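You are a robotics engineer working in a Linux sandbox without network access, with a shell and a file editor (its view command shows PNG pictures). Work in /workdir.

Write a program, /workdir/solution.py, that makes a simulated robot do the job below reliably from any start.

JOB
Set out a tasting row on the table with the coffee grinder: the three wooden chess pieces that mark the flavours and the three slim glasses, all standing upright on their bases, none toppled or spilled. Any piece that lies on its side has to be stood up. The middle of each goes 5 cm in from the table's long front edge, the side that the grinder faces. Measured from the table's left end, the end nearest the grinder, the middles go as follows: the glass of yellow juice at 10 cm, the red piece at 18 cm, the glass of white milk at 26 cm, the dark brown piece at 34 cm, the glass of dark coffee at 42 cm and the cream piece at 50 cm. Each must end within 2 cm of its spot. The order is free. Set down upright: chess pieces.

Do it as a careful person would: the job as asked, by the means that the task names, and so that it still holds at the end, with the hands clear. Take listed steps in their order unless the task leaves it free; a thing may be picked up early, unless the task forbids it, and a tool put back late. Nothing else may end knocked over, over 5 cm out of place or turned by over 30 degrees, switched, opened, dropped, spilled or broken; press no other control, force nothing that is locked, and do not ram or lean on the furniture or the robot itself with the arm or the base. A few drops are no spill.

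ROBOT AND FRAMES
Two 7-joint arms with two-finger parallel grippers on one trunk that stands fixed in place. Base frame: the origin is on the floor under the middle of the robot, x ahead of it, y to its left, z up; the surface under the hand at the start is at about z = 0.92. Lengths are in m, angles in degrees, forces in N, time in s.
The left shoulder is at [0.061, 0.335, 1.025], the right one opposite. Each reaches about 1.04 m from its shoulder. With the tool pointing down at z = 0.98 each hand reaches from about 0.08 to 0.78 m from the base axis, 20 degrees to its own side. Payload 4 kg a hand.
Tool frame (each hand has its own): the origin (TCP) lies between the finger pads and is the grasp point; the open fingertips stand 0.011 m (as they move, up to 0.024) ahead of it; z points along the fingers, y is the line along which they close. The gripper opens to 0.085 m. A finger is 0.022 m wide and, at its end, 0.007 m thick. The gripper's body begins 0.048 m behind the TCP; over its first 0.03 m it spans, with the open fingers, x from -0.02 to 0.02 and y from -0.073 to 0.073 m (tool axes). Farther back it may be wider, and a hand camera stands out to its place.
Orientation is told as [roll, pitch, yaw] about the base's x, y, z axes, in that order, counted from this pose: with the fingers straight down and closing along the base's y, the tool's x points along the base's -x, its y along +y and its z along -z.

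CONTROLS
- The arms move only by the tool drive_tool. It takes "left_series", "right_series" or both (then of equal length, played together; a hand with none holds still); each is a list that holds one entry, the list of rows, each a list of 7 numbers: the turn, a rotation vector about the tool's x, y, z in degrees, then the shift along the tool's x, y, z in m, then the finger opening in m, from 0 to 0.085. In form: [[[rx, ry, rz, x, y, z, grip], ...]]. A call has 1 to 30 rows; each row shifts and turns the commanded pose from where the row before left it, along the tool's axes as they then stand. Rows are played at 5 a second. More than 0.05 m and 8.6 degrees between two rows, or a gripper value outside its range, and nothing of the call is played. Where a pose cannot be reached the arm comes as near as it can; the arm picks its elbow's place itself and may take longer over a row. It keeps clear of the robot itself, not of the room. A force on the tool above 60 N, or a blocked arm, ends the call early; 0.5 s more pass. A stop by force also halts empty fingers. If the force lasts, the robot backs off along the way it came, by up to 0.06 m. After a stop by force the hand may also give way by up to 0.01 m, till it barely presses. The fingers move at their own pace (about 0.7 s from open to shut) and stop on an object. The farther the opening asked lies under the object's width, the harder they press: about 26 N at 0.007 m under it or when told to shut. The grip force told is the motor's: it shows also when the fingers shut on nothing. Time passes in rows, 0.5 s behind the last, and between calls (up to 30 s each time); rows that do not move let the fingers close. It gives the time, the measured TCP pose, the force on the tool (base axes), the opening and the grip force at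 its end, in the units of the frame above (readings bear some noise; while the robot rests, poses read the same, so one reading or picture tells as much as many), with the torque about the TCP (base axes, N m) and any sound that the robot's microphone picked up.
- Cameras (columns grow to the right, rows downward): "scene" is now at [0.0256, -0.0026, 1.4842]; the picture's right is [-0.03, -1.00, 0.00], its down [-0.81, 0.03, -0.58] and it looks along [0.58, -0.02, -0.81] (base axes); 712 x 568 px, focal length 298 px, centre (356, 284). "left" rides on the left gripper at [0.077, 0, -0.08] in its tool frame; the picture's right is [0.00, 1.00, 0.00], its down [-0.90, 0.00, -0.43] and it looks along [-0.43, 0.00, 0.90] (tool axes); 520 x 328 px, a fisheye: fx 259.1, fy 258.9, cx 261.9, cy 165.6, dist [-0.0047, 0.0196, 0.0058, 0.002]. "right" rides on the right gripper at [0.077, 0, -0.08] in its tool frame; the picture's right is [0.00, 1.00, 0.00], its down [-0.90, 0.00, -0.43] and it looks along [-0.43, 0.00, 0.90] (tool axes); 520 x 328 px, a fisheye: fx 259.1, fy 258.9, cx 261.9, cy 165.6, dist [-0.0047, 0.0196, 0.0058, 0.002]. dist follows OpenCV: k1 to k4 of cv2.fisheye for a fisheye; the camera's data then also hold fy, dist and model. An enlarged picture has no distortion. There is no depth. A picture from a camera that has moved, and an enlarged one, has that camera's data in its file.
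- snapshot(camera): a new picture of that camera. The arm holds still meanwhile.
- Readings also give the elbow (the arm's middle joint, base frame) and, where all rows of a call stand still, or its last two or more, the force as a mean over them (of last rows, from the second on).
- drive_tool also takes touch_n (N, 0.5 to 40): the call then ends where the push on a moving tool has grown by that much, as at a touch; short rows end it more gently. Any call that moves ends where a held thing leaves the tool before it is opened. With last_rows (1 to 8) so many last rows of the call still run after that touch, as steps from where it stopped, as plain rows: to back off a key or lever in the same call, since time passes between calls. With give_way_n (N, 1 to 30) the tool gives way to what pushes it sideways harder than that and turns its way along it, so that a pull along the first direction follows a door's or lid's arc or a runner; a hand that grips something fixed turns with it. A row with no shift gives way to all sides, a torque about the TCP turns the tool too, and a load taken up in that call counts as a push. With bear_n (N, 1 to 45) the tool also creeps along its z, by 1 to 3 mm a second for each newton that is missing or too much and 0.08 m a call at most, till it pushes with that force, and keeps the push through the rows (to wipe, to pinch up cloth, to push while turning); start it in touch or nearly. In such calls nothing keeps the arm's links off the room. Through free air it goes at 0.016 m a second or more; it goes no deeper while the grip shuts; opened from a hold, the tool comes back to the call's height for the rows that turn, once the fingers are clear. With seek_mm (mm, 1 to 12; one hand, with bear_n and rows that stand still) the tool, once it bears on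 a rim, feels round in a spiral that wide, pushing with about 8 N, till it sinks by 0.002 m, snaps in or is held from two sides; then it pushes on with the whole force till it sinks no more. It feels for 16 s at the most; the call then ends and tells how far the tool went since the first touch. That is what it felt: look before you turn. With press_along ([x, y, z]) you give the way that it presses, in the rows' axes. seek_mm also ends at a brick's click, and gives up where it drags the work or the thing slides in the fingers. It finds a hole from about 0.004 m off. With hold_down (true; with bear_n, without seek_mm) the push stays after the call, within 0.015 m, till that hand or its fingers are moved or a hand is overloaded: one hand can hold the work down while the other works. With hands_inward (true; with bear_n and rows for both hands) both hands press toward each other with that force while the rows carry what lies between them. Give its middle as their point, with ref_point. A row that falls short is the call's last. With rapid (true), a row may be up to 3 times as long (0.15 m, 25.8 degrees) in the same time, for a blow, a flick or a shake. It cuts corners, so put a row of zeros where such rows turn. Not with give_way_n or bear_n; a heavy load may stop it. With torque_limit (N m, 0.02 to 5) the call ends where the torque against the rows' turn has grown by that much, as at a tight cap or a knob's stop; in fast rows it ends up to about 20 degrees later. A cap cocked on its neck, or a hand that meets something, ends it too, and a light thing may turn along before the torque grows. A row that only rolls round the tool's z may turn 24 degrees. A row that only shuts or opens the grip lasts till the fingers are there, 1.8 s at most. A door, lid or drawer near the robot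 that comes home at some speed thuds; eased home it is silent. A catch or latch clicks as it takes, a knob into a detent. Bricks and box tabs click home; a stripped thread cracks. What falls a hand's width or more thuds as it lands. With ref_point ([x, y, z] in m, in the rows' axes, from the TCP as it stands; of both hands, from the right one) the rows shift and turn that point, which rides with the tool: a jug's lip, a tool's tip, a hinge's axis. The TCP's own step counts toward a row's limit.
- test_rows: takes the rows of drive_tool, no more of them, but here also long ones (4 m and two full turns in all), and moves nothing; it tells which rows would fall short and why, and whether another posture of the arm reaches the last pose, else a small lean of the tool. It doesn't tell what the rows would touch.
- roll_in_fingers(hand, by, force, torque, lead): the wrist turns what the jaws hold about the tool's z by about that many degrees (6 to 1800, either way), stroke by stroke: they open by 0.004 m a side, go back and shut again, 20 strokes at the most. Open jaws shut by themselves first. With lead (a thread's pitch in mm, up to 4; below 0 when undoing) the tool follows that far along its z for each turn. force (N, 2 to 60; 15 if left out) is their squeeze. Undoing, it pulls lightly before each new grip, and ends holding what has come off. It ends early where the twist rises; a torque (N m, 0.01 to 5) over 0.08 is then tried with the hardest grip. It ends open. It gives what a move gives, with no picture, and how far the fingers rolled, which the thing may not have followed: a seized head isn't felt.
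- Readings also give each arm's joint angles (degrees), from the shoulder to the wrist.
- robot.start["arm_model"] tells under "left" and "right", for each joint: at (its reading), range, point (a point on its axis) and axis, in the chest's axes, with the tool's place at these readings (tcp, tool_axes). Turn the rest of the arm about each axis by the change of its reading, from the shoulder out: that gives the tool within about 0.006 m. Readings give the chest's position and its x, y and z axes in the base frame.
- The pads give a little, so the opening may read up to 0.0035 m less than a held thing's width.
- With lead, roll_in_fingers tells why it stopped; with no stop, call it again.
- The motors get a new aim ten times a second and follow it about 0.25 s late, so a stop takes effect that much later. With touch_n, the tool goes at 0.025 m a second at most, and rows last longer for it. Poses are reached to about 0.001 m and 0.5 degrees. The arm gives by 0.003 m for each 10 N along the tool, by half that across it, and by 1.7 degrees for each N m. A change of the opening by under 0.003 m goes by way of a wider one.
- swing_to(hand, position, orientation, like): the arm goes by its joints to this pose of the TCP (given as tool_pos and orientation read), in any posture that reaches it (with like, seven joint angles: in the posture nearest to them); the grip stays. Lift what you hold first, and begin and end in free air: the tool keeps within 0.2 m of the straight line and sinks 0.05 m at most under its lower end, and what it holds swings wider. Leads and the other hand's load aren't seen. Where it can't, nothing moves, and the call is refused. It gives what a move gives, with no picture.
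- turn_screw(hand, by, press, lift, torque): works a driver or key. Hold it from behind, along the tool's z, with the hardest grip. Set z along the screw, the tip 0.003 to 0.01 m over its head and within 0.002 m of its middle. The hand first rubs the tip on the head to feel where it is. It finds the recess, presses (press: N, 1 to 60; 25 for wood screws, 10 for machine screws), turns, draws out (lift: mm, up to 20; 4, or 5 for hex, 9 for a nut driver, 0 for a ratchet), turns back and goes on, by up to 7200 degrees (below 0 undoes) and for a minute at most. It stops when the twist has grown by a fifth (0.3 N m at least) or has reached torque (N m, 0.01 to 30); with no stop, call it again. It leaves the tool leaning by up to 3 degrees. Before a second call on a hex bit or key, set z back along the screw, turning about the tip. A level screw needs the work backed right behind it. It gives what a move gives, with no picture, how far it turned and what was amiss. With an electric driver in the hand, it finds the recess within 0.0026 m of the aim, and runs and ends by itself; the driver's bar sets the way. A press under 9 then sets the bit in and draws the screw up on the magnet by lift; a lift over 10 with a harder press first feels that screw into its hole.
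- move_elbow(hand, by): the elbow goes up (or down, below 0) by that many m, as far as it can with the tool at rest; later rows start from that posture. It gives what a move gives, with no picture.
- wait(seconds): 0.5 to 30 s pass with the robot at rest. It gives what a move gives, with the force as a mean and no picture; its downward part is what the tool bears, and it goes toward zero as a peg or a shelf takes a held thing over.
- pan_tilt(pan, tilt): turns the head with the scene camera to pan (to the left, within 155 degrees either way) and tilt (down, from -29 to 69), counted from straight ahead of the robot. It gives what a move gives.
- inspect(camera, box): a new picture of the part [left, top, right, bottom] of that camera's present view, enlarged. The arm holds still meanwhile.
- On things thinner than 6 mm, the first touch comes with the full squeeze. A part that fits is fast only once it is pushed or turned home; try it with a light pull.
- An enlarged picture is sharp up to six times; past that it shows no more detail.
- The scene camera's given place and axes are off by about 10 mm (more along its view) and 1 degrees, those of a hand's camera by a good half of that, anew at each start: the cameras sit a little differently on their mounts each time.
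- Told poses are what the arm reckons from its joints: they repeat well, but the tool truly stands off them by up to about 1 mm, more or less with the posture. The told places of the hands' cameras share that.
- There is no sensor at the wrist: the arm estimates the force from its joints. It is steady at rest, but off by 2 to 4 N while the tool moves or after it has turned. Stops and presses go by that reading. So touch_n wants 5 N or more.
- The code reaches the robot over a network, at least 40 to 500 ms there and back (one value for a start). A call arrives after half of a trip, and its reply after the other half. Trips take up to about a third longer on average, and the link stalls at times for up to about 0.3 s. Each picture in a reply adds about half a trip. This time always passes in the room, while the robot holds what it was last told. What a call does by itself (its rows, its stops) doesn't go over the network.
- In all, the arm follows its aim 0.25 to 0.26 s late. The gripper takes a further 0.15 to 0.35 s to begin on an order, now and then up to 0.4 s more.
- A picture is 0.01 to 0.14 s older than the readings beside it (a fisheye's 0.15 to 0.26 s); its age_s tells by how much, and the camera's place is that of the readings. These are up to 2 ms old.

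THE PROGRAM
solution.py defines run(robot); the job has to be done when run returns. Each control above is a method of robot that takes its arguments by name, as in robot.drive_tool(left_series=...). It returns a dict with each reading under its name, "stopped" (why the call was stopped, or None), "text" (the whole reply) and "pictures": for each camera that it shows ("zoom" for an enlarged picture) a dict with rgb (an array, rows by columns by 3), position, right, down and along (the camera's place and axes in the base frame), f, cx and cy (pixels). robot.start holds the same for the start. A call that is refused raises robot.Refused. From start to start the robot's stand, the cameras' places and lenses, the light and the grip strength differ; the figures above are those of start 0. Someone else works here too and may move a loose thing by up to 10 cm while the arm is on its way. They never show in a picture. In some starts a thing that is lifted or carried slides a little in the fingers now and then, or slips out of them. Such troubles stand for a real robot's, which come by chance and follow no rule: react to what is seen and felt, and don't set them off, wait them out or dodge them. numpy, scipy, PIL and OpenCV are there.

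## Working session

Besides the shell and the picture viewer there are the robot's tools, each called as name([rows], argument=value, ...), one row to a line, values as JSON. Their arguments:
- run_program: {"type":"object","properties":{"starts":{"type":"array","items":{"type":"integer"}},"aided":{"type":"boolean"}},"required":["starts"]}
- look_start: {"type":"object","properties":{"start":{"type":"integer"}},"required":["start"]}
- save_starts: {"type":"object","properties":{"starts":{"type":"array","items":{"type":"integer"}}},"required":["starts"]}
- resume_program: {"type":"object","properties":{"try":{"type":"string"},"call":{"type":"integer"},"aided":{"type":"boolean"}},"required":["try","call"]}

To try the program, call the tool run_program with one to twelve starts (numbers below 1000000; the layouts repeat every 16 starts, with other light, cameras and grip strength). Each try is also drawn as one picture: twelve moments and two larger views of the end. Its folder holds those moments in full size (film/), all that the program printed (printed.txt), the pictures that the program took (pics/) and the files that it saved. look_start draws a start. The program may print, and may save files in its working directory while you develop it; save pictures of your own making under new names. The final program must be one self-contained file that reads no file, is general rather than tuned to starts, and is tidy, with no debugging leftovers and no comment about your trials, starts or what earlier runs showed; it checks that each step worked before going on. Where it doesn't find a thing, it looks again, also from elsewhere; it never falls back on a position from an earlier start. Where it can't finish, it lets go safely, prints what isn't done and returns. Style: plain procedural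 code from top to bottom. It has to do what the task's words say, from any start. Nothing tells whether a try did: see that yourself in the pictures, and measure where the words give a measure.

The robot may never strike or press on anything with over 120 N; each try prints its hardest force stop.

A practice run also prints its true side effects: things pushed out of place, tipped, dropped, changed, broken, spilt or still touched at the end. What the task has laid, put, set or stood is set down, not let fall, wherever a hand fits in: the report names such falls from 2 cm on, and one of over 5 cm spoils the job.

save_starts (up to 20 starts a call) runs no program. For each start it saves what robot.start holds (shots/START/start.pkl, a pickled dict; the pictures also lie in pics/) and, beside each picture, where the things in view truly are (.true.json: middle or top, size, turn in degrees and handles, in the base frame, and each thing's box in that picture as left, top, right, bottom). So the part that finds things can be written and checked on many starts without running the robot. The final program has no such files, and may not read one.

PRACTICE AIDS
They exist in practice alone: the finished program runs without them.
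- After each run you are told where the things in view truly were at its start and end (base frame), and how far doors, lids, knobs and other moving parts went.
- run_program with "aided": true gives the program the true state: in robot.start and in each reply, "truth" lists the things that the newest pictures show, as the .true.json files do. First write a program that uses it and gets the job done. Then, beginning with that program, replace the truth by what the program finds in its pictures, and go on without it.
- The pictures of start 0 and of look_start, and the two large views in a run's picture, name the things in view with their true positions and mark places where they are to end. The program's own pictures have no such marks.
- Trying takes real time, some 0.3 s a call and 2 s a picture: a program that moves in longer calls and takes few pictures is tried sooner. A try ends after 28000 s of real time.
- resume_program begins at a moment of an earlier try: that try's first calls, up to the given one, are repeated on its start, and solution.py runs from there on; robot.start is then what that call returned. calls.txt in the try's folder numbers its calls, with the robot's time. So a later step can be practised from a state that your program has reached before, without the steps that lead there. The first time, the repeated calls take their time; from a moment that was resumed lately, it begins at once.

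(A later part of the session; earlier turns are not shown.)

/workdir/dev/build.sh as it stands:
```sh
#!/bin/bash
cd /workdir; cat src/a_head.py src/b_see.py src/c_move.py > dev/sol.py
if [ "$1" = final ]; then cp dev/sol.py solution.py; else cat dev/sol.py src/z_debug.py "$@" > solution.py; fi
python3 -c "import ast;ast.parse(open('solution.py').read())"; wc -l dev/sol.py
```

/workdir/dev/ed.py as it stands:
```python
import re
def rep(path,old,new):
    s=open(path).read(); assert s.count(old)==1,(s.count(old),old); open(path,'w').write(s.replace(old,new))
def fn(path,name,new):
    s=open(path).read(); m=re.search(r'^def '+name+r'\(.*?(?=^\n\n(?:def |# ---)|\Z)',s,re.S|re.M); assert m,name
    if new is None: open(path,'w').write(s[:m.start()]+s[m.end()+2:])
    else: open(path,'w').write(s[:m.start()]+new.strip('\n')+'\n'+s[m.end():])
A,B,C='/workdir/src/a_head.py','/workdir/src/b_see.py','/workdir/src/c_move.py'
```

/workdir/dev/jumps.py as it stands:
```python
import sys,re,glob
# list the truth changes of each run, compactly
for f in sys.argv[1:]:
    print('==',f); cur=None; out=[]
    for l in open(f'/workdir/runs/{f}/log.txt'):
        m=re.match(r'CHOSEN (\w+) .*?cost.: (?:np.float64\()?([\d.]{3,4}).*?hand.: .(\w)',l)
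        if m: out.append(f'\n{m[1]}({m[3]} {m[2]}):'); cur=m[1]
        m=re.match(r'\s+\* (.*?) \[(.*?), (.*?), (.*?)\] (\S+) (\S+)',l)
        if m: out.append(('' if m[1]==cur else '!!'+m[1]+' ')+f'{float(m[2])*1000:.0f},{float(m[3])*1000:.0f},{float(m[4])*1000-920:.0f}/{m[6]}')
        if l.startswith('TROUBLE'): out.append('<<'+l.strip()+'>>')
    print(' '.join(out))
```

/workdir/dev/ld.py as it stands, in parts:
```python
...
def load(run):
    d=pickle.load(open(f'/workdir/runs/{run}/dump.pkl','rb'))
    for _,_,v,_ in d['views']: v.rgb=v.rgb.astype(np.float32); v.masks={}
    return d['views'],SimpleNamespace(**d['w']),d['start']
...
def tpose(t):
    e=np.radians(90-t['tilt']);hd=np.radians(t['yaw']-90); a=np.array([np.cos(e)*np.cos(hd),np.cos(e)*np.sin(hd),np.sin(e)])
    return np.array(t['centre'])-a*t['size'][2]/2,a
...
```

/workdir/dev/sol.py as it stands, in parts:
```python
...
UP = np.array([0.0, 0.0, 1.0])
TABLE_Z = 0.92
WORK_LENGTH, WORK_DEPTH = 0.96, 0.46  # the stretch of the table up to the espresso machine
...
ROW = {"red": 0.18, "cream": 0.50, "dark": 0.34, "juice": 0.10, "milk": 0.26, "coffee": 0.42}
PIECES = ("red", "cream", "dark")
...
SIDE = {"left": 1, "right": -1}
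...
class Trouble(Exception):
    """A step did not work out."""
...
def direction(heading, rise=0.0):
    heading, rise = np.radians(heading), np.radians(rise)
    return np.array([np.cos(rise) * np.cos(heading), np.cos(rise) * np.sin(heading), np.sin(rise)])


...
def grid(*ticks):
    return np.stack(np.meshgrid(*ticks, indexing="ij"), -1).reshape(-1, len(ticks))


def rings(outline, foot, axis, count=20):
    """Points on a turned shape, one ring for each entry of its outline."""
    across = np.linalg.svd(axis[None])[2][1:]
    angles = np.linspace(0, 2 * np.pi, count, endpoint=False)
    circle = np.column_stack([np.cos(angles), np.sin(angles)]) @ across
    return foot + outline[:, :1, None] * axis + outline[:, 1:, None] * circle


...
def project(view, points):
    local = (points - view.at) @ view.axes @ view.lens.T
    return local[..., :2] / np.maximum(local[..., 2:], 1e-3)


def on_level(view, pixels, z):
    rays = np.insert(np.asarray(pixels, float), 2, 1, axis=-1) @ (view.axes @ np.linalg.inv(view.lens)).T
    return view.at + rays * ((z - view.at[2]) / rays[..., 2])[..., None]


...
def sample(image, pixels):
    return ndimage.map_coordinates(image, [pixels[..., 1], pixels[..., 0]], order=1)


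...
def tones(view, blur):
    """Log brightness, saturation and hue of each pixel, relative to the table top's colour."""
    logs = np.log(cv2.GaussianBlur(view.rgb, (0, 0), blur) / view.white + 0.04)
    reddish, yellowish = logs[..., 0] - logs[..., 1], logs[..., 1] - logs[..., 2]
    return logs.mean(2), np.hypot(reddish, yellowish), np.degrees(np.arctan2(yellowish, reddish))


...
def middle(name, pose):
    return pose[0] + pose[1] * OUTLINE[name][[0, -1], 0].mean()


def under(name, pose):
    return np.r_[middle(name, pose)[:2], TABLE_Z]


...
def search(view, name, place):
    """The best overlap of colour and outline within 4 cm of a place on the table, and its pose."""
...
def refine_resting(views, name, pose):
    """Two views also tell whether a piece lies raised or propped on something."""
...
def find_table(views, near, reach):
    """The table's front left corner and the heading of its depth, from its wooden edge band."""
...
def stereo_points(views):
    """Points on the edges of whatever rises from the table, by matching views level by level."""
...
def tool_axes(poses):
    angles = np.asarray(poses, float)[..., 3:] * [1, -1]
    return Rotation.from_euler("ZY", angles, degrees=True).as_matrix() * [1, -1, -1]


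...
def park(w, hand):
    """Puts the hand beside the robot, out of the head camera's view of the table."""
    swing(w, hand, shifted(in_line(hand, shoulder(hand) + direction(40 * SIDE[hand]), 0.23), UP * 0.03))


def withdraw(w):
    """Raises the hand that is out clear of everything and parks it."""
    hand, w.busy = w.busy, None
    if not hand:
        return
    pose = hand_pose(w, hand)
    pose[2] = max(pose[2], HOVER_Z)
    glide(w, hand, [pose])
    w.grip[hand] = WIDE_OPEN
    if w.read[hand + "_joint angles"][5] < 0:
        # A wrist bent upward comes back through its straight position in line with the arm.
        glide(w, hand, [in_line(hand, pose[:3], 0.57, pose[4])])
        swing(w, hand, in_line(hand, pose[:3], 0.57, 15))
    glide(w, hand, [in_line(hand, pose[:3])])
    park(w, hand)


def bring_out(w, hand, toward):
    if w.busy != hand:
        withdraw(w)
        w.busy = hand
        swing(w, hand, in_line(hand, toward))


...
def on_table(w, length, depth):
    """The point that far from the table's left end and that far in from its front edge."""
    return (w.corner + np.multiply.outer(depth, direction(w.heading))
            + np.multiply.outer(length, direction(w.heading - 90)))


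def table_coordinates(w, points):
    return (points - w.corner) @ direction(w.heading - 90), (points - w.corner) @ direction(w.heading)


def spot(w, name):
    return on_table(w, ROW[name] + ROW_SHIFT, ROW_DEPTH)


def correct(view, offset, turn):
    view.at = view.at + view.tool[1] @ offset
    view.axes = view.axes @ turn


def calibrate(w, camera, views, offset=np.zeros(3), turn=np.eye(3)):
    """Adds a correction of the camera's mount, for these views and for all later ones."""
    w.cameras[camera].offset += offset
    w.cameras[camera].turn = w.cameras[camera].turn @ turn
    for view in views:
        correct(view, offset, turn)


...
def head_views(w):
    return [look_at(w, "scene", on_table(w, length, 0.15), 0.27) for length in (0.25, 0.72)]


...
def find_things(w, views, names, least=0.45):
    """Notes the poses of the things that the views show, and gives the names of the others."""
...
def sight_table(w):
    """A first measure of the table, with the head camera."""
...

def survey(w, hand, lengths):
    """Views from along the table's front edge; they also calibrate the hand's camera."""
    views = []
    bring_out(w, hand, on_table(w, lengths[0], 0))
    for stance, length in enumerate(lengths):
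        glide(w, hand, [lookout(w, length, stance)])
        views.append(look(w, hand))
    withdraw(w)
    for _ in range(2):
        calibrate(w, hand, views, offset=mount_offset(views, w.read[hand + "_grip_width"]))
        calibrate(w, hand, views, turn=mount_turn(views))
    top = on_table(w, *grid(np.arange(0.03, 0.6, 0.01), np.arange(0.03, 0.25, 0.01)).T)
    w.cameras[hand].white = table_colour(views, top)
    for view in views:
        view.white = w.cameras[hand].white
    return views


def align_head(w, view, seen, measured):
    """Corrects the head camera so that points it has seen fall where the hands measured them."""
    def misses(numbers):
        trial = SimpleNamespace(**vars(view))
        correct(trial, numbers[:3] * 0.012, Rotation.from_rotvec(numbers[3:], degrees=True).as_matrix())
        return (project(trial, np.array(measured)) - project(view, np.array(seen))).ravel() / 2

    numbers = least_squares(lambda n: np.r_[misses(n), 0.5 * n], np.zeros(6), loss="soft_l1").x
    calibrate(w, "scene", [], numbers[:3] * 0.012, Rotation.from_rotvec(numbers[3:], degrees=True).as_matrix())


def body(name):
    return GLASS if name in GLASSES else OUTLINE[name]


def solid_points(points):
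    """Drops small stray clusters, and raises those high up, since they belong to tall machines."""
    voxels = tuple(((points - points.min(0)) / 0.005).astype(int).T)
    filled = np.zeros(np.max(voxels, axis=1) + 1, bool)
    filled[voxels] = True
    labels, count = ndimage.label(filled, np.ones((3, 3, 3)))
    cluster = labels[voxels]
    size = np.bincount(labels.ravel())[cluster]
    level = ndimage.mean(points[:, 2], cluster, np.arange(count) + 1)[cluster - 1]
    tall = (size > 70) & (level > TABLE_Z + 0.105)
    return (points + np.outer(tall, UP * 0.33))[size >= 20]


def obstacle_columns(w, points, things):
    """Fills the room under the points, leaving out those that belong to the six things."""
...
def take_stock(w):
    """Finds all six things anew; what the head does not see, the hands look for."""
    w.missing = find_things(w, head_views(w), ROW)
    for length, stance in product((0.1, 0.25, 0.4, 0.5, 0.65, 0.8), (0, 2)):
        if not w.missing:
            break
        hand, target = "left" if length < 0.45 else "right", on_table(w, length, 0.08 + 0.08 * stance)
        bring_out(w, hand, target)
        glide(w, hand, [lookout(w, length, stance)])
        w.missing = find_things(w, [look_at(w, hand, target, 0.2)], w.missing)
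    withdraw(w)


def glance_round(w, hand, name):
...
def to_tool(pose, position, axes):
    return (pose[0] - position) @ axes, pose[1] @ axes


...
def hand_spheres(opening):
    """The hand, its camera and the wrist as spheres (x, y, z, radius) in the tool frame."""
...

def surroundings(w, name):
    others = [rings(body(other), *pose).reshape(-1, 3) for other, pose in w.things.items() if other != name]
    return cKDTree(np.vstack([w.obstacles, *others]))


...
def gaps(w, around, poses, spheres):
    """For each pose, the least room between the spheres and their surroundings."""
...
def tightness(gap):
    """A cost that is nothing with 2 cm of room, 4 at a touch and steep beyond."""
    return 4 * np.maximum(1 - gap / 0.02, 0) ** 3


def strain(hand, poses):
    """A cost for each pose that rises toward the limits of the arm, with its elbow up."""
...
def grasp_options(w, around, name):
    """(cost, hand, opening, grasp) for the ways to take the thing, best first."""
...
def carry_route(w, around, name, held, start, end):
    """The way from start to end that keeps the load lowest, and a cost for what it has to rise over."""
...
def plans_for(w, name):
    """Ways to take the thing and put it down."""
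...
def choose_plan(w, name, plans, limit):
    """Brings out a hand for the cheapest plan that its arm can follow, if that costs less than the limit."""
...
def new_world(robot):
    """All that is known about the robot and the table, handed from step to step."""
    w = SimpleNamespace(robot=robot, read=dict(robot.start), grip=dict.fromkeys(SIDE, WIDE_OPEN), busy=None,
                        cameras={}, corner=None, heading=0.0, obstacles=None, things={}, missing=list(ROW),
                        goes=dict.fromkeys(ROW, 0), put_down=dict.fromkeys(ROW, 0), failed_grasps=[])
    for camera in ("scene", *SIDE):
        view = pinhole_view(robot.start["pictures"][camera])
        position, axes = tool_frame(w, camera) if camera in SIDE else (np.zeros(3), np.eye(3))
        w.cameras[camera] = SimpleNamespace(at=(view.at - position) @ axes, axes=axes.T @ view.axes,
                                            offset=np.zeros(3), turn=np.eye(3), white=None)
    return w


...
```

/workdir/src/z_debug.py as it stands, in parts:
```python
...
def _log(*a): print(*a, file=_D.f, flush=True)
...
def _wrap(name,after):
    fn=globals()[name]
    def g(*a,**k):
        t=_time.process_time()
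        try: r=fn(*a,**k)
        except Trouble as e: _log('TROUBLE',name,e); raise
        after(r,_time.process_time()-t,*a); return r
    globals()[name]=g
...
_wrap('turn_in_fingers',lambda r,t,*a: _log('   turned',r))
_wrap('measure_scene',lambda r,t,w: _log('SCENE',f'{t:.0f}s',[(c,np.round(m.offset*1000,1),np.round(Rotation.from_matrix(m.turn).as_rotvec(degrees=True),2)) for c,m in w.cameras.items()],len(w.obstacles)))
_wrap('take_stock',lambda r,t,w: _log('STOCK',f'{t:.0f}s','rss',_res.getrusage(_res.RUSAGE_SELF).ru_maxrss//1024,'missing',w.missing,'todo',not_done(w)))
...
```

```bash
cd /workdir; grep STOCK runs/015_start44/log.txt | cut -c1-30 | tr '\n' ';'; echo; python3 dev/jumps.py 015_start52 015_start49 | cut -c1-170; awk '/CHOSEN red/{c++} /CHOSEN cream/{exit} c==1' runs/015_start52/log.txt | grep -E "drive|swing" | tr -s ' ' | cut -c1-150; grep -h "out of reach" runs/01[45]_*/log.txt | sed 's/.*out of reach//' | cut -c1-120 | sort | uniq -c | head
```

```text
STOCK 2s rss 322 missing [] to;STOCK 1s rss 322 missing [] to;STOCK 1s rss 322 missing [] to;STOCK 1s rss 322 missing [] to;STOCK 1s rss 322 missing [] to;STOCK 1s rss 322 missing [] to;STOCK 2s rss 322 missing [] to;STOCK 1s rss 322 missing [] to;STOCK 1s rss 322 missing [] to;
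== 015_start52

red(l 1.01): 627,241,9/95 627,241,21/95 521,250,38/47 439,251,42/1 439,251,41/1 439,251,27/1 439,251,27/0 
cream(r 0.41): 556,-116,9/94 556,-116,21/94 490,-80,36/46 437,-67,35/1 437,-67,25/1 438,-67,25/0 
dark(r 6.33): 558,-416,12/102 557,-416,46/102 480,-182,50/102 488,88,21/103 488,89,22/103 488,89,12/103 487,87,8/95 
dark(l 0.56): 488,87,9/94 488,87,23/94 438,93,38/0 437,93,25/0 
juice(l 0.00): 580,350,61/0 443,334,58/1 443,334,57/1 443,334,49/1 442,334,49/0 
milk(l 0.64): 642,90,49/0 641,91,60/1 442,173,62/0 442,173,62/1 441,173,49/1 441,172,49/0 
coffee(r 0.60): 649,0,49/0 649,0,61/1 438,12,62/1 438,12,49/1 438,12,49/0
== 015_start49

red(l 0.94): 628,244,9/95 629,244,20/95 520,251,37/47 439,256,39/1 439,256,39/1 439,256,27/1 439,256,27/0 
cream(r 0.41): 557,-116,9/93 556,-117,23/93 491,-78,36/46 438,-65,35/2 438,-65,36/2 438,-65,35/2 438,-65,25/1 438,-65,25/0 
dark(r 6.33): 558,-416,11/102 558,-417,49/102 523,-162,52/102 489,91,22/102 489,90,22/102 489,91,8/96 489,90,8/95 
dark(l 0.55): 489,91,9/94 489,90,22/94 462,83,38/47 438,95,36/0 439,95,25/0 
juice(l 0.01): 580,351,49/0 580,351,60/0 442,335,62/0 443,335,62/0 443,335,49/0 442,335,49/0 
milk(l 0.64): 640,90,61/1 443,175,60/0 443,175,49/0 443,174,49/0 
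coffee(r 0.63): 650,0,61/0 442,14,61/0 442,15,61/0 441,16,49/0 441,15,49/0
 # 74 166s drive l [0.5914, 0.2409, 1.0801] [-0.1, 14.6, -18.5] g 0.0851 q [ 12 47 5 30 -1 117 -170] 
 # 81 174s drive l [0.6192, 0.246, 0.9831] [0.1, -19.5, -19.3] g 0.0421 q [ 19 26 19 90 -18 48 -154] 
 # 84 178s drive l [0.6187, 0.2435, 0.9474] [-0.1, -20.1, -19.2] g 0.0421 q [ 18 27 17 94 -20 42 -151] 
 # 85 180s drive l [0.6186, 0.2439, 0.9475] [-0.1, -20.1, -19.2] g 0.012 q [ 18 27 18 94 -20 42 -151] 
 # 86 181s drive l [0.6182, 0.2438, 0.9597] [-0.1, -20.1, -19.2] g 0.012 q [ 18 26 18 93 -20 43 -152] 
 # 87 185s drive l [0.5225, 0.2418, 0.9775] [0.4, 27.4, -78.4] g 0.012 q [ 33 36 15 76 15 84 -125] 
 # 88 189s drive l [0.4243, 0.2388, 0.9687] [-0.9, 74.8, -139.4] g 0.012 q [ 74 38 14 131 70 70 -165] 
 # 92 194s drive l [0.4243, 0.2386, 0.9543] [0.3, 74.6, -138.2] g 0.012 q [ 74 40 13 131 70 69 -168] STOP stopped in row 11 (left hand): the force on 
 # 93 196s drive l [0.4243, 0.2387, 0.9543] [0.3, 74.6, -138.2] g 0.0416 q [ 74 40 13 131 70 69 -168] 
 # 94 197s drive l [0.3983, 0.2162, 0.9841] [0.4, 74.5, -138.2] g 0.0416 q [ 78 35 11 129 64 75 -162] 
 # 95 199s drive l [0.3982, 0.2163, 1.0797] [0.3, 74.4, -138.1] g 0.0416 q [ 79 21 12 124 63 85 -145] 
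 # 96 203s drive l [0.42, 0.2081, 1.1293] [0.0, -0.2, 160.6] g 0.0851 q [141 -24 96 83 24 94 -23] 
 # 97 212s swing l [0.2369, 0.4825, 1.1599] [-0.1, 0.1, -139.9] g 0.0851 q [-44 -11 -2 95 0 96 2] 
 # 100 219s swing r [0.4156, -0.1974, 1.1301] [0.4, 0.1, -158.9] g 0.0851 q [18 9 -3 81 1 90 0] 
```

```bash
cd /workdir && grep -h -E "^\s+\* " runs/*/log.txt | sed -E 's/^\s+\* //; s/ \[.*//' | sort | uniq -c; grep -E "^\s+\* " runs/*/log.txt | grep -v -E "\* (red|cream|dark|juice|milk|coffee) " | tr -s ' ' | head -20; python3 dev/jumps.py $(cd runs; ls -d 01[0-5]_*) | grep -E '!!' | cut -c1-200 | head; cd dev; python3 - <<'E'
from ld import *
views,w,start=load('015_start44'); T=views[-1][3]
for k,t in T.items(): print(k,t['centre'],t['size'])
E
```

```text
    113 coffee
    233 cream
    365 dark
    115 juice
    126 milk
    368 red
black-handled portafilter [0.55, -0.21, 0.941] [0.089, 0.21, 0.03]
tamping mat [0.56, -0.27, 0.923] [0.24, 0.2, 0.006]
wood-handled portafilter [0.55, -0.325, 0.941] [0.089, 0.21, 0.03]
red [0.49, 0.254, 0.947] [0.022, 0.022, 0.054]
dark [0.49, 0.095, 0.945] [0.022, 0.022, 0.05]
cream [0.489, -0.064, 0.945] [0.022, 0.022, 0.05]
juice [0.491, 0.335, 0.969] [0.039, 0.039, 0.098]
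milk [0.491, 0.174, 0.969] [0.039, 0.039, 0.098]
coffee [0.492, 0.014, 0.969] [0.039, 0.039, 0.098]
knock box [0.8, 0.23, 0.967] [0.164, 0.15, 0.095]
grinder catch tray [0.842, 0.03, 0.927] [0.14, 0.13, 0.014]
coffee tamper [0.74, -0.42, 0.962] [0.058, 0.058, 0.085]
```

```bash
cd /workdir/dev && cat > e24.py <<'E'
from ed import *
fn(C,'align_head','''
def align_head(w, views, seen, measured):
    """Corrects the head camera so that points it has seen fall where the hands measured them."""
    def misses(numbers):
        trial = SimpleNamespace(**vars(views[0]))
        correct(trial, numbers[:3] * 0.012, Rotation.from_rotvec(numbers[3:], degrees=True).as_matrix())
        return (project(trial, np.array(measured)) - project(views[0], np.array(seen))).ravel() / 2

    numbers = least_squares(lambda n: np.r_[misses(n), 0.5 * n], np.zeros(6), loss="soft_l1").x
    calibrate(w, "scene", views, numbers[:3] * 0.012, Rotation.from_rotvec(numbers[3:], degrees=True).as_matrix())
''')
rep(C,'''def survey(w, hand, lengths):
    """Views from along the table's front edge; they also calibrate the hand's camera."""
    views = []
''','''def survey(w, hand):
    """Views from along the hand's half of the table; they also calibrate its camera."""
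    lengths = np.linspace(0.04, 0.46, 9) if hand == "left" else np.linspace(0.82, 0.48, 9)
    views = []
''')
fn(C,'measure_scene','''
def backdrop(w, views):
    """The brightness at points all over the table, left blank around the six things."""
    points = on_table(w, *grid(np.arange(0, WORK_LENGTH, 0.005), np.arange(0, 0.35, 0.005)).T)
    shades = []
    for view in views:
        covered = cKDTree(on_level(view, project(view, surfaces(w, ROW)), TABLE_Z)).query(points)[0] < 0.025
        shades.append(np.where(covered, np.nan, sample(tones(view, 2)[0], project(view, points))))
    return np.array(shades)


def map_obstacles(w, surveys):
    """Maps what else is on the table, and notes how that looks from the head."""
    earlier = list(w.things.items())
    points = np.vstack([stereo_points(views) for views in surveys])
    w.backdrop = backdrop(w, take_stock(w))
    w.obstacles = obstacle_columns(w, points, earlier + list(w.things.items()))


def measure_scene(w):
    """Measures the table, the cameras' mounts and the obstacles."""
    for hand in SIDE:
        park(w, hand)
    sight_table(w)
    overhead = head_views(w)
    find_things(w, overhead, ROW)
    seen = [on_table(w, length, 0) for length in (0, 0.3)]
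    left, right = (survey(w, hand) for hand in SIDE)
    table = find_table(left[::3], w.corner, 0.06)
    if not table:
        raise Trouble("the hand camera did not find the table's corner")
    w.corner, w.heading = table
    measured = [on_table(w, length, 0) for length in (0, 0.3)]
    for name, pose in w.things.items():
        centre = middle(name, pose)
        view = min(left + right, key=lambda v: np.linalg.norm(v.at - centre))
        score, closer = search(view, name, under(name, pose))
        if score > 0.55:
            seen.append(centre)
            measured.append(middle(name, refine_resting([view], name, closer)[1]))
    align_head(w, overhead, seen, measured)
    w.things.clear()
    find_things(w, overhead, ROW)
    map_obstacles(w, [left, right])
''')
rep(C,'''    """Finds all six things anew; what the head does not see, the hands look for."""
    w.missing = find_things(w, head_views(w), ROW)
''','''    """Finds all six things anew; what the head does not see, the hands look for. Gives the head's views."""
    overhead = head_views(w)
    w.missing = find_things(w, overhead, ROW)
''')
rep(C,'''w.missing)
    withdraw(w)
''','''w.missing)
    withdraw(w)
    return overhead
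''')
rep(C,'''def solid_points(points):''','''def surfaces(w, names):
    """Points on those of the named things whose poses are known."""
    shapes = [rings(body(name), *w.things[name]).reshape(-1, 3) for name in names if name in w.things]
    return np.vstack([np.empty((0, 3)), *shapes])


def solid_points(points):''')
fn(C,'surroundings','''
def surroundings(w, name):
    return cKDTree(np.vstack([w.obstacles, surfaces(w, [other for other in ROW if other != name])]))
''')
rep(C,'''        withdraw(w)
        take_stock(w)
''','''        withdraw(w)
        changes = np.abs(backdrop(w, take_stock(w)) - w.backdrop) > 0.4
        if changes.sum() > 60:
            map_obstacles(w, [survey(w, hand) for hand in SIDE])
''')
rep(C,"obstacles=None, things={}, missing=list(ROW),\n                        goes","obstacles=None, backdrop=None, things={},\n                        missing=list(ROW), goes")
rep(C,"put_down=dict.fromkeys(ROW, 0), failed_grasps=[])","put_down=dict.fromkeys(ROW, 0),\n                        failed_grasps=[])")
E
python3 e24.py; cat >> ../src/z_debug.py <<'E'
_wrap('backdrop',lambda r,t,w,v: _log('BACKDROP',None if w.backdrop is None else (np.abs(r-w.backdrop)>0.4).sum()))
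E
cat > t_shuffle.py <<'E'
_mt=move_thing; _ro=release_options
def move_thing(w,name,plan):
    global release_options
    if not hasattr(w,'rng'): w.rng=np.random.default_rng(int(abs(w.corner[0])*1e9)%100000); w.todo=list(w.rng.permutation(list(ROW)))
    if w.todo and w.goes[name]==1:
        n=name if name in w.todo and w.rng.random()<0.6 else w.todo[0]
        w.todo.remove(n); withdraw(w); belief=dict(w.things); pd=dict(w.put_down)
        for _ in range(30):
            d=direction(w.rng.uniform(0,360))*w.rng.uniform(0.05,0.1); yaw=w.rng.uniform(-30,30)
            P=surfaces(w,[n])+d; L,D=table_coordinates(w,P)
            if surroundings(w,n).query(P)[0].min()<0.012 or min(L.min(),D.min())<0.03: continue
            def release_options(w,around,name,hand,opening,grasp):
                r=(grasp+np.r_[d,yaw,0])[None]
                return [((strain(hand,r)+tightness(gaps(w,around,r,hand_spheres(opening))))[0],r[0])]
            p=choose_plan(w,n,plans_for(w,n),6); release_options=_ro
            if p:
                _log('SHUFFLE',n,d)
                try: _mt(w,n,p)
                except Trouble: pass
                withdraw(w); _log('SHUFFLED'); break
        w.things=belief; w.put_down=pd; bring_out(w,plan.hand,w.things[name][0])
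    return _mt(w,name,plan)
E
./build.sh dev/t_shuffle.py; python3 - <<'E'
from ld import *
for run in ['015_start44','015_start49','015_start52','014_start54','012_start37','012_start35']:
    views,w,start=load(run); hv=[(n,v,T) for n,c,v,T in views if c=='scene'][1:]; R=[]
    for pair in (hv[2:4],hv[-2:]):
        T=pair[1][2]; w.things={n:(tpose(T[n]) if T[n]['tilt']>20 else (np.r_[T[n]['centre'][:2],0.92],UP)) for n in ROW}
        R.append(backdrop(w,[v for _,v,_ in pair]))
    d=np.abs(R[0]-R[1]); print(run,(d>0.4).sum(),(d>0.2).sum(),(d>0.1).sum())
E
```

```text
1264 dev/sol.py
015_start44 0 67 335
015_start49 0 43 282
015_start52 0 28 236
014_start54 0 22 215
012_start37 0 18 155
012_start35 0 46 274
```

run_program(starts=[60,61,64,65,67], aided=true)

```text
start 60: the program ran to its end; ended at 1064 s after 646 calls; force stops 0; side effects: none; picture: runs/016_start60/film.png
truly, at the start (base frame, m): chess queen middle [0.677, 0.242, 0.928], turned -110.0 degrees; machine table top [0.58, 0.0, 0.92], turned -90.0 degrees; chess bishop middle [0.608, -0.416, 0.931], turned 2.0 degrees; chess bishop middle [0.606, -0.116, 0.928], turned -180.0 degrees; aroma glass middle [0.63, 0.35, 0.969], turned -90.0 degrees; aroma glass middle [0.69, 0.09, 0.969], turned -90.0 degrees; aroma glass middle [0.7, 0.0, 0.969], turned -90.0 degrees; black-handled portafilter middle [0.55, -0.21, 0.941], turned -90.0 degrees; tamping mat middle [0.56, -0.27, 0.923], turned -90.0 degrees; wood-handled portafilter middle [0.55, -0.325, 0.941], turned -90.0 degrees
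truly, at the end (base frame, m): chess queen middle [0.491, 0.255, 0.947], turned -166.0 degrees; machine table top [0.58, 0.0, 0.92], turned -90.0 degrees; chess bishop middle [0.49, 0.095, 0.945], turned 92.0 degrees; chess bishop middle [0.489, -0.065, 0.945], turned 143.0 degrees; aroma glass middle [0.491, 0.335, 0.969], turned -65.0 degrees; aroma glass middle [0.491, 0.175, 0.969], turned -75.0 degrees; aroma glass middle [0.49, 0.015, 0.969], turned -101.0 degrees; espresso machine power switch middle [0.547, -0.56, 1.281], turned to 50.0 degrees (shut 0.0, open 50.0); wood-handled portafilter middle [0.55, -0.325, 0.941], turned -90.0 degrees
truly, parts that move: espresso machine power switch turns from 0 (shut) to 50 (open) degrees: 50 at the start, 50 to 50 on the way, 50 at the end; grinder power switch turns from 0 (shut) to 50 (open) degrees: 50 at the start, 50 to 50 on the way, 50 at the end; grind key slides from 0 (shut) to 2 (open) mm: -0 at the start, -0 to -0 on the way, -0 at the end
Trouble with the glass of juice: it is not where it was last seen
The tasting row is set out.

start 61: the program ran to its end; ended at 1031 s after 611 calls; force stops 0; side effects: none; picture: runs/016_start61/film.png
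truly, at the start (base frame, m): chess queen middle [0.677, 0.242, 0.928], turned -110.0 degrees; machine table top [0.58, 0.0, 0.92], turned -90.0 degrees; chess bishop middle [0.608, -0.416, 0.931], turned 2.0 degrees; chess bishop middle [0.606, -0.116, 0.928], turned -180.0 degrees; aroma glass middle [0.63, 0.35, 0.969], turned -90.0 degrees; aroma glass middle [0.69, 0.09, 0.969], turned -90.0 degrees; aroma glass middle [0.7, 0.0, 0.969], turned -90.0 degrees; black-handled portafilter middle [0.55, -0.21, 0.941], turned -90.0 degrees; tamping mat middle [0.56, -0.27, 0.923], turned -90.0 degrees; wood-handled portafilter middle [0.55, -0.325, 0.941], turned -90.0 degrees
truly, at the end (base frame, m): chess queen middle [0.492, 0.253, 0.947], turned 129.0 degrees; machine table top [0.58, 0.0, 0.92], turned -90.0 degrees; chess bishop middle [0.491, 0.093, 0.945], turned 180.0 degrees; chess bishop middle [0.489, -0.066, 0.945], turned 114.0 degrees; aroma glass middle [0.493, 0.336, 0.969], turned -98.0 degrees; aroma glass middle [0.493, 0.175, 0.969], turned -98.0 degrees; aroma glass middle [0.491, 0.016, 0.969], turned -115.0 degrees; espresso machine power switch middle [0.547, -0.56, 1.281], turned to 50.0 degrees (shut 0.0, open 50.0); wood-handled portafilter middle [0.55, -0.325, 0.941], turned -90.0 degrees
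truly, parts that move: espresso machine power switch turns from 0 (shut) to 50 (open) degrees: 50 at the start, 50 to 50 on the way, 50 at the end; grinder power switch turns from 0 (shut) to 50 (open) degrees: 50 at the start, 50 to 50 on the way, 50 at the end; grind key slides from 0 (shut) to 2 (open) mm: -0 at the start, -0 to -0 on the way, -0 at the end
Trouble with the dark piece: it slipped out of the fingers
The tasting row is set out.

start 64: the program ran to its end; ended at 1178 s after 569 calls; force stops 0; side effects: none; picture: runs/016_start64/film.png
truly, at the start (base frame, m): chess queen middle [0.627, 0.292, 0.928], turned -110.0 degrees; machine table top [0.53, 0.05, 0.92], turned -90.0 degrees; chess bishop middle [0.558, -0.366, 0.931], turned 2.0 degrees; chess bishop middle [0.556, -0.066, 0.928], turned -180.0 degrees; aroma glass middle [0.58, 0.4, 0.969], turned -90.0 degrees; aroma glass middle [0.64, 0.14, 0.969], turned -90.0 degrees; aroma glass middle [0.65, 0.05, 0.969], turned -90.0 degrees; black-handled portafilter middle [0.5, -0.16, 0.941], turned -90.0 degrees; tamping mat middle [0.51, -0.22, 0.923], turned -90.0 degrees; wood-handled portafilter middle [0.5, -0.275, 0.941], turned -90.0 degrees; grind key middle [0.797, 0.08, 1.155], slid to -0.0 (shut 0.0, open 0.002); grinder catch tray middle [0.792, 0.08, 0.927], turned -90.0 degrees
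truly, at the end (base frame, m): chess queen middle [0.44, 0.305, 0.947], turned 156.0 degrees; machine table top [0.53, 0.05, 0.92], turned -90.0 degrees; chess bishop middle [0.442, 0.145, 0.945], turned 118.0 degrees; chess bishop middle [0.441, -0.015, 0.945], turned 150.0 degrees; aroma glass middle [0.44, 0.385, 0.969], turned -99.0 degrees; aroma glass middle [0.441, 0.224, 0.969], turned -135.0 degrees; aroma glass middle [0.44, 0.064, 0.969], turned -81.0 degrees; espresso machine power switch middle [0.497, -0.51, 1.281], turned to 50.0 degrees (shut 0.0, open 50.0); wood-handled portafilter middle [0.5, -0.275, 0.941], turned -90.0 degrees; tamping mat middle [0.51, -0.22, 0.923], turned -90.0 degrees
truly, parts that move: grind key slides from 0 (shut) to 2 (open) mm: -0 at the start, -0 to -0 on the way, -0 at the end; espresso machine power switch turns from 0 (shut) to 50 (open) degrees: 50 at the start, 50 to 50 on the way, 50 at the end; grinder power switch turns from 0 (shut) to 50 (open) degrees: 50 at the start, 50 to 50 on the way, 50 at the end
Trouble with the red piece: it is not where it was last seen
Trouble with the dark piece: it slipped out of the fingers
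The tasting row is set out.

start 65: the program ran to its end; ended at 968 s after 509 calls; force stops 0; side effects: none; picture: runs/016_start65/film.png
truly, at the start (base frame, m): chess queen middle [0.627, 0.242, 0.928], turned -110.0 degrees; machine table top [0.53, 0.0, 0.92], turned -90.0 degrees; chess bishop middle [0.558, -0.416, 0.931], turned 2.0 degrees; chess bishop middle [0.556, -0.116, 0.928], turned -180.0 degrees; aroma glass middle [0.58, 0.35, 0.969], turned -90.0 degrees; aroma glass middle [0.64, 0.09, 0.969], turned -90.0 degrees; aroma glass middle [0.65, 0.0, 0.969], turned -90.0 degrees; black-handled portafilter middle [0.5, -0.21, 0.941], turned -90.0 degrees; tamping mat middle [0.51, -0.27, 0.923], turned -90.0 degrees; wood-handled portafilter middle [0.5, -0.325, 0.941], turned -90.0 degrees; knock box middle [0.75, 0.23, 0.967], turned -90.0 degrees
truly, at the end (base frame, m): chess queen middle [0.437, 0.255, 0.947], turned 44.0 degrees; machine table top [0.53, 0.0, 0.92], turned -90.0 degrees; chess bishop middle [0.438, 0.094, 0.945], turned 83.0 degrees; chess bishop middle [0.438, -0.066, 0.945], turned 127.0 degrees; aroma glass middle [0.439, 0.333, 0.969], turned -81.0 degrees; aroma glass middle [0.439, 0.174, 0.969], turned -91.0 degrees; aroma glass middle [0.437, 0.014, 0.969], turned -55.0 degrees; wood-handled portafilter middle [0.5, -0.325, 0.941], turned -90.0 degrees; tamping mat middle [0.51, -0.27, 0.923], turned -90.0 degrees; black-handled portafilter middle [0.5, -0.21, 0.941], turned -90.0 degrees
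truly, parts that move: espresso machine power switch turns from 0 (shut) to 50 (open) degrees: 50 at the start, 50 to 50 on the way, 50 at the end; grinder power switch turns from 0 (shut) to 50 (open) degrees: 50 at the start, 50 to 50 on the way, 50 at the end; grind key slides from 0 (shut) to 2 (open) mm: -0 at the start, -0 to -0 on the way, -0 at the end
Trouble with the red piece: it is not where it was last seen
Trouble with the dark piece: it is not where it was last seen
Trouble with the glass of juice: it is not where it was last seen
Trouble with the glass of milk: it is not where it was last seen
Trouble with the glass of coffee: it is not where it was last seen
The tasting row is set out.

start 67: the program ran to its end; ended at 1096 s after 566 calls; force stops 0; side effects: none; picture: runs/016_start67/film.png
truly, at the start (base frame, m): chess queen middle [0.627, 0.292, 0.928], turned -110.0 degrees; machine table top [0.53, 0.05, 0.92], turned -90.0 degrees; chess bishop middle [0.558, -0.366, 0.931], turned 2.0 degrees; chess bishop middle [0.556, -0.066, 0.928], turned -180.0 degrees; aroma glass middle [0.58, 0.4, 0.969], turned -90.0 degrees; aroma glass middle [0.64, 0.14, 0.969], turned -90.0 degrees; aroma glass middle [0.65, 0.05, 0.969], turned -90.0 degrees; black-handled portafilter middle [0.5, -0.16, 0.941], turned -90.0 degrees; tamping mat middle [0.51, -0.22, 0.923], turned -90.0 degrees; wood-handled portafilter middle [0.5, -0.275, 0.941], turned -90.0 degrees; grinder power switch middle [0.776, 0.08, 1.208], turned to 50.0 degrees (shut 0.0, open 50.0); grind key middle [0.797, 0.08, 1.155], slid to -0.0 (shut 0.0, open 0.002); knock box middle [0.75, 0.28, 0.967], turned -90.0 degrees; grinder catch tray middle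 [0.792, 0.08, 0.927], turned -90.0 degrees
truly, at the end (base frame, m): chess queen middle [0.44, 0.304, 0.947], turned 166.0 degrees; machine table top [0.53, 0.05, 0.92], turned -90.0 degrees; chess bishop middle [0.435, 0.143, 0.945], turned 132.0 degrees; chess bishop middle [0.439, -0.015, 0.945], turned 107.0 degrees; aroma glass middle [0.442, 0.385, 0.969], turned -100.0 degrees; aroma glass middle [0.441, 0.225, 0.969], turned -86.0 degrees; aroma glass middle [0.44, 0.065, 0.969], turned -46.0 degrees; wood-handled portafilter middle [0.498, -0.285, 0.941], turned -89.0 degrees; tamping mat middle [0.507, -0.231, 0.923], turned -89.0 degrees
truly, parts that move: grinder power switch turns from 0 (shut) to 50 (open) degrees: 50 at the start, 50 to 50 on the way, 50 at the end; grind key slides from 0 (shut) to 2 (open) mm: -0 at the start, -0 to -0 on the way, -0 at the end
Trouble with the red piece: it is not where it was last seen
Trouble with the cream piece: it is not where it was last seen
Trouble with the glass of juice: it is not where it was last seen
Trouble with the glass of milk: it is not where it was last seen
Trouble with the glass of coffee: it is not where it was last seen
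The tasting row is set out.
```

```bash
cd /workdir && python3 dev/jumps.py 016_start67 | cut -c1-330 | grep -E '!!|dark|cream'; python3 dev/jumps.py 016_start61 016_start64 016_start60 016_start65| grep -E "slipped|!!|==" | cut -c1-200; grep -n -m1 -B16 -A6 "\* tamping mat" runs/016_start67/log.txt | grep -v " rim" | tr -s ' ' | cut -c1-170; grep -h BACKDROP runs/016_*/log.txt | sort | uniq -c
```

```text
cream(r 0.45): 
cream(r 0.29): 557,-67,9/95 557,-67,22/95 !!black-handled portafilter 496,-170,21/0 !!tamping mat 507,-231,3/0 !!wood-handled portafilter 498,-285,21/0 !!dark 558,-374,11/102 494,-86,17/76 494,-87,17/76 494,-84,9/96 494,-84,8/96 <<TROUBLE move_thing it is not where it was last seen>> 
cream(r 0.46): 495,-84,9/95 495,-84,21/95 465,-39,37/48 439,-15,37/1 439,-15,25/1 439,-15,25/0 
dark(r 6.37): 
dark(r 1.21): 558,-374,12/102 558,-374,22/102 510,-400,9/95 <<TROUBLE move_thing it slipped out of the fingers>> 509,-399,8/95 
dark(r 2.12): 
dark(r 6.64): 508,-399,9/95 508,-399,21/95 500,-129,48/95 489,139,22/95 489,139,8/95 489,140,8/95 
dark(l 0.42): 488,139,9/94 488,139,23/94 447,147,33/25 448,147,33/25 437,144,29/4 437,145,26/4 437,144,26/5 435,143,25/0 
== 016_start61
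dark(r 6.39): 608,-416,11/102 608,-416,46/100 566,-410,12/102 <<TROUBLE move_thing it slipped out of the fingers>> 
== 016_start64
dark(r 6.34): 559,-366,11/102 559,-383,12/97 561,-385,9/95 <<TROUBLE move_thing it slipped out of the fingers>> 
== 016_start60
== 016_start65
259- fit red 1 0.92 [0.4383 0.3002 0.947 ] hd 0 rise 90 err [-1.7 -3.8 0. ] tilt 0
260- fit dark 1 0.89 [ 0.5588 -0.3671 0.9285] hd -98 rise -5 err [ 0.8 -1.1 -2.5] tilt -7
261- # 154 inspect {'camera': 'right', 'box': [192, 56, 333, 197]}
262- fit cream 1 0.89 [ 0.5566 -0.066 0.9285] hd 91 rise -5 err [ 0.6 -0. 0.5] tilt 0
263- # 155 320s drive r [0.5564, -0.0523, 0.9832] [0.1, -19.9, -89.0] g 0.042 q [38 48 0 48 16 96 53] 
264- # 157 inspect {'camera': 'right', 'box': [176, 85, 350, 260]}
265- fit cream 2 0.90 [ 0.5564 -0.0656 0.9284] hd 91 rise -6 err [0.4 0.4 0.4] tilt 1
266- fit cream 1 0.92 [ 0.5561 -0.0655 0.9284] hd 92 rise -6 err [0.1 0.5 0.4] tilt 1
267- # 158 325s drive r [0.5563, -0.0522, 0.947] [0.0, -19.9, -88.4] g 0.042 q [38 49 0 53 16 90 52] 
268- # 159 326s drive r [0.5564, -0.0531, 0.9473] [0.1, -20.2, -88.4] g 0.012 q [38 49 0 53 16 90 52] 
269- * cream [0.557, -0.067, 0.929] 180.0 95
270- route 0.0 7 top 0.96 mid [ 0.5127 -0.0349 0.96 79.717 -20.1 ]
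271- # 160 328s drive r [0.5565, -0.0528, 0.9599] [0.1, -20.2, -88.4] g 0.012 q [38 48 0 51 16 92 53] 
272- * cream [0.557, -0.067, 0.942] 180.0 95
273- # 161 330s drive r [0.4982, -0.075, 0.9627] [0.0, -19.1, -112.1] g 0.012 q [37 43 2 62 9 92 32] 
274- * black-handled portafilter [0.496, -0.17, 0.941] -89.0 0
275: * tamping mat [0.507, -0.231, 0.923] -89.0 0
276- * wood-handled portafilter [0.498, -0.285, 0.941] -89.0 0
277- * dark [0.558, -0.374, 0.931] 3.0 102
278- * cream [0.494, -0.086, 0.937] 166.0 76
279- * cream [0.494, -0.087, 0.937] 165.0 76
280- # 163 334s drive r [0.4982, -0.0733, 0.9491] [0.1, -18.9, -112.1] g 0.012 q [37 43 2 63 9 90 31] STOP stopped in row 11 (right hand): the force on the tool changed b
281- * cream [0.494, -0.084, 0.929] 156.0 96
     59 BACKDROP 0
      1 BACKDROP 450
      1 BACKDROP 452
      5 BACKDROP None
```

```bash
cd /workdir/dev && cat > a21.py <<'E'
from ld import *
for run in sys.argv[1:]:
    views,w,start=load(run); T=views[0][3]
    w.things={n:(tpose(T[n]) if n in PIECES else (np.r_[T[n]['centre'][:2],0.92],UP)) for n in ROW}
    w.things['red']=(spot(w,'red'),UP); w.things['cream']=(spot(w,'cream'),UP); w.put_down=dict.fromkeys(ROW,0); w.failed_grasps=[]
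    around=surroundings(w,'dark')
    for c,h,o,g in grasp_options(w,around,'dark')[:12]:
        held=to_tool(w.things['dark'],g[:3],tool_axes(g)); ro=release_options(w,around,'dark',h,o,g)
        r=carry_route(w,around,'dark',held,g,ro[0][1]) if ro else None
        print(round(c,2),h,o,g,'gap',gaps(w,around,g[None],hand_spheres(o)).round(4),'strain',strain(h,g[None]).round(2),ro and (round(ro[0][0],2),ro[0][1][3:],round(r[0],2),r[1][:,2].max().round(3)))
    print()
E
python3 a21.py 015_start49 015_start44
```

```text
0.52 right 0.042 [  0.558   -0.4153   0.9478 -88.      20.    ] gap [0.0237] strain [0.] (np.float64(4.69), array([-58.,  27.]), np.float64(1.14), np.float64(0.99))
0.92 right 0.026 [  0.558   -0.4153   0.9478 -88.      20.    ] gap [0.0227] strain [0.] (np.float64(4.69), array([-58.,  27.]), np.float64(1.14), np.float64(0.99))
4.86 right 0.042 [  0.5582  -0.4219   0.9455 -88.       0.    ] gap [-0.0013] strain [0.] (np.float64(4.61), array([-88.,   7.]), np.float64(1.14), np.float64(0.987))
5.26 right 0.026 [  0.5582  -0.4219   0.9455 -88.       0.    ] gap [-0.0013] strain [0.] (np.float64(4.61), array([-88.,   7.]), np.float64(1.14), np.float64(0.987))
41.6 right 0.042 [  0.5583  -0.4259   0.9474 -88.     -13.    ] gap [-0.0235] strain [0.] (np.float64(4.6), array([-88.,  -6.]), np.float64(0.0), np.float64(0.959))
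42.0 right 0.026 [  0.5583  -0.4259   0.9474 -88.     -13.    ] gap [-0.0235] strain [0.] (np.float64(4.6), array([-88.,  -6.]), np.float64(0.0), np.float64(0.959))
143.76 right 0.042 [  0.5584  -0.4284   0.9478 -88.     -20.    ] gap [-0.046] strain [0.] (np.float64(0.16), array([ 2., 82.]), np.float64(0.0), np.float64(0.977))
143.76 right 0.042 [ 0.5582 -0.4219  0.9455 92.      0.    ] gap [0.0626] strain [0.] (np.float64(4.61), array([92., -7.]), np.float64(1.44), np.float64(0.992))
144.09 right 0.042 [  0.5581  -0.4178   0.9474  92.     -13.    ] gap [0.0698] strain [0.] (np.float64(4.66), array([107., -20.]), np.float64(1.44), np.float64(0.994))
144.16 right 0.026 [  0.5584  -0.4284   0.9478 -88.     -20.    ] gap [-0.046] strain [0.] (np.float64(0.16), array([ 2., 82.]), np.float64(0.0), np.float64(0.977))
144.16 right 0.026 [ 0.5582 -0.4219  0.9455 92.      0.    ] gap [0.0626] strain [0.] (np.float64(4.61), array([92., -7.]), np.float64(1.44), np.float64(0.992))
144.26 right 0.042 [  0.558   -0.4153   0.9478  92.     -20.    ] gap [0.0199] strain [0.] (np.float64(4.69), array([122., -27.]), np.float64(1.14), np.float64(0.99))

0.51 right 0.042 [  0.608   -0.4153   0.9478 -88.      20.    ] gap [0.0225] strain [0.] (np.float64(4.76), array([-58.,  27.]), np.float64(1.44), np.float64(0.994))
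0.91 right 0.026 [  0.608   -0.4153   0.9478 -88.      20.    ] gap [0.0216] strain [0.] (np.float64(4.76), array([-58.,  27.]), np.float64(1.44), np.float64(0.994))
5.05 right 0.042 [  0.6082  -0.4219   0.9455 -88.       0.    ] gap [-0.0016] strain [0.] (np.float64(4.67), array([-73.,   7.]), np.float64(1.14), np.float64(0.988))
5.45 right 0.026 [  0.6082  -0.4219   0.9455 -88.       0.    ] gap [-0.0016] strain [0.] (np.float64(4.67), array([-73.,   7.]), np.float64(1.14), np.float64(0.988))
42.4 right 0.042 [  0.6083  -0.4259   0.9474 -88.     -13.    ] gap [-0.0238] strain [0.] (np.float64(4.6), array([-88.,  -6.]), np.float64(0.0), np.float64(0.959))
42.8 right 0.026 [  0.6083  -0.4259   0.9474 -88.     -13.    ] gap [-0.0238] strain [0.] (np.float64(4.6), array([-88.,  -6.]), np.float64(0.0), np.float64(0.959))
143.76 right 0.042 [  0.6084  -0.4284   0.9478 -88.     -20.    ] gap [-0.046] strain [0.] (np.float64(0.16), array([ 2., 82.]), np.float64(0.0), np.float64(0.977))
143.76 right 0.042 [ 0.6082 -0.4219  0.9455 92.      0.    ] gap [0.0624] strain [0.] (np.float64(4.67), array([107.,  -7.]), np.float64(1.44), np.float64(0.992))
144.09 right 0.042 [  0.6081  -0.4178   0.9474  92.     -13.    ] gap [0.0698] strain [0.] (np.float64(4.72), array([122., -20.]), np.float64(1.44), np.float64(0.994))
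144.16 right 0.026 [  0.6084  -0.4284   0.9478 -88.     -20.    ] gap [-0.046] strain [0.] (np.float64(0.16), array([ 2., 82.]), np.float64(0.0), np.float64(0.977))
144.16 right 0.026 [ 0.6082 -0.4219  0.9455 92.      0.    ] gap [0.0624] strain [0.] (np.float64(4.67), array([107.,  -7.]), np.float64(1.44), np.float64(0.992))
144.26 right 0.042 [  0.608   -0.4153   0.9478  92.     -20.    ] gap [0.0198] strain [0.] (np.float64(4.76), array([122., -27.]), np.float64(1.44), np.float64(0.994))
```

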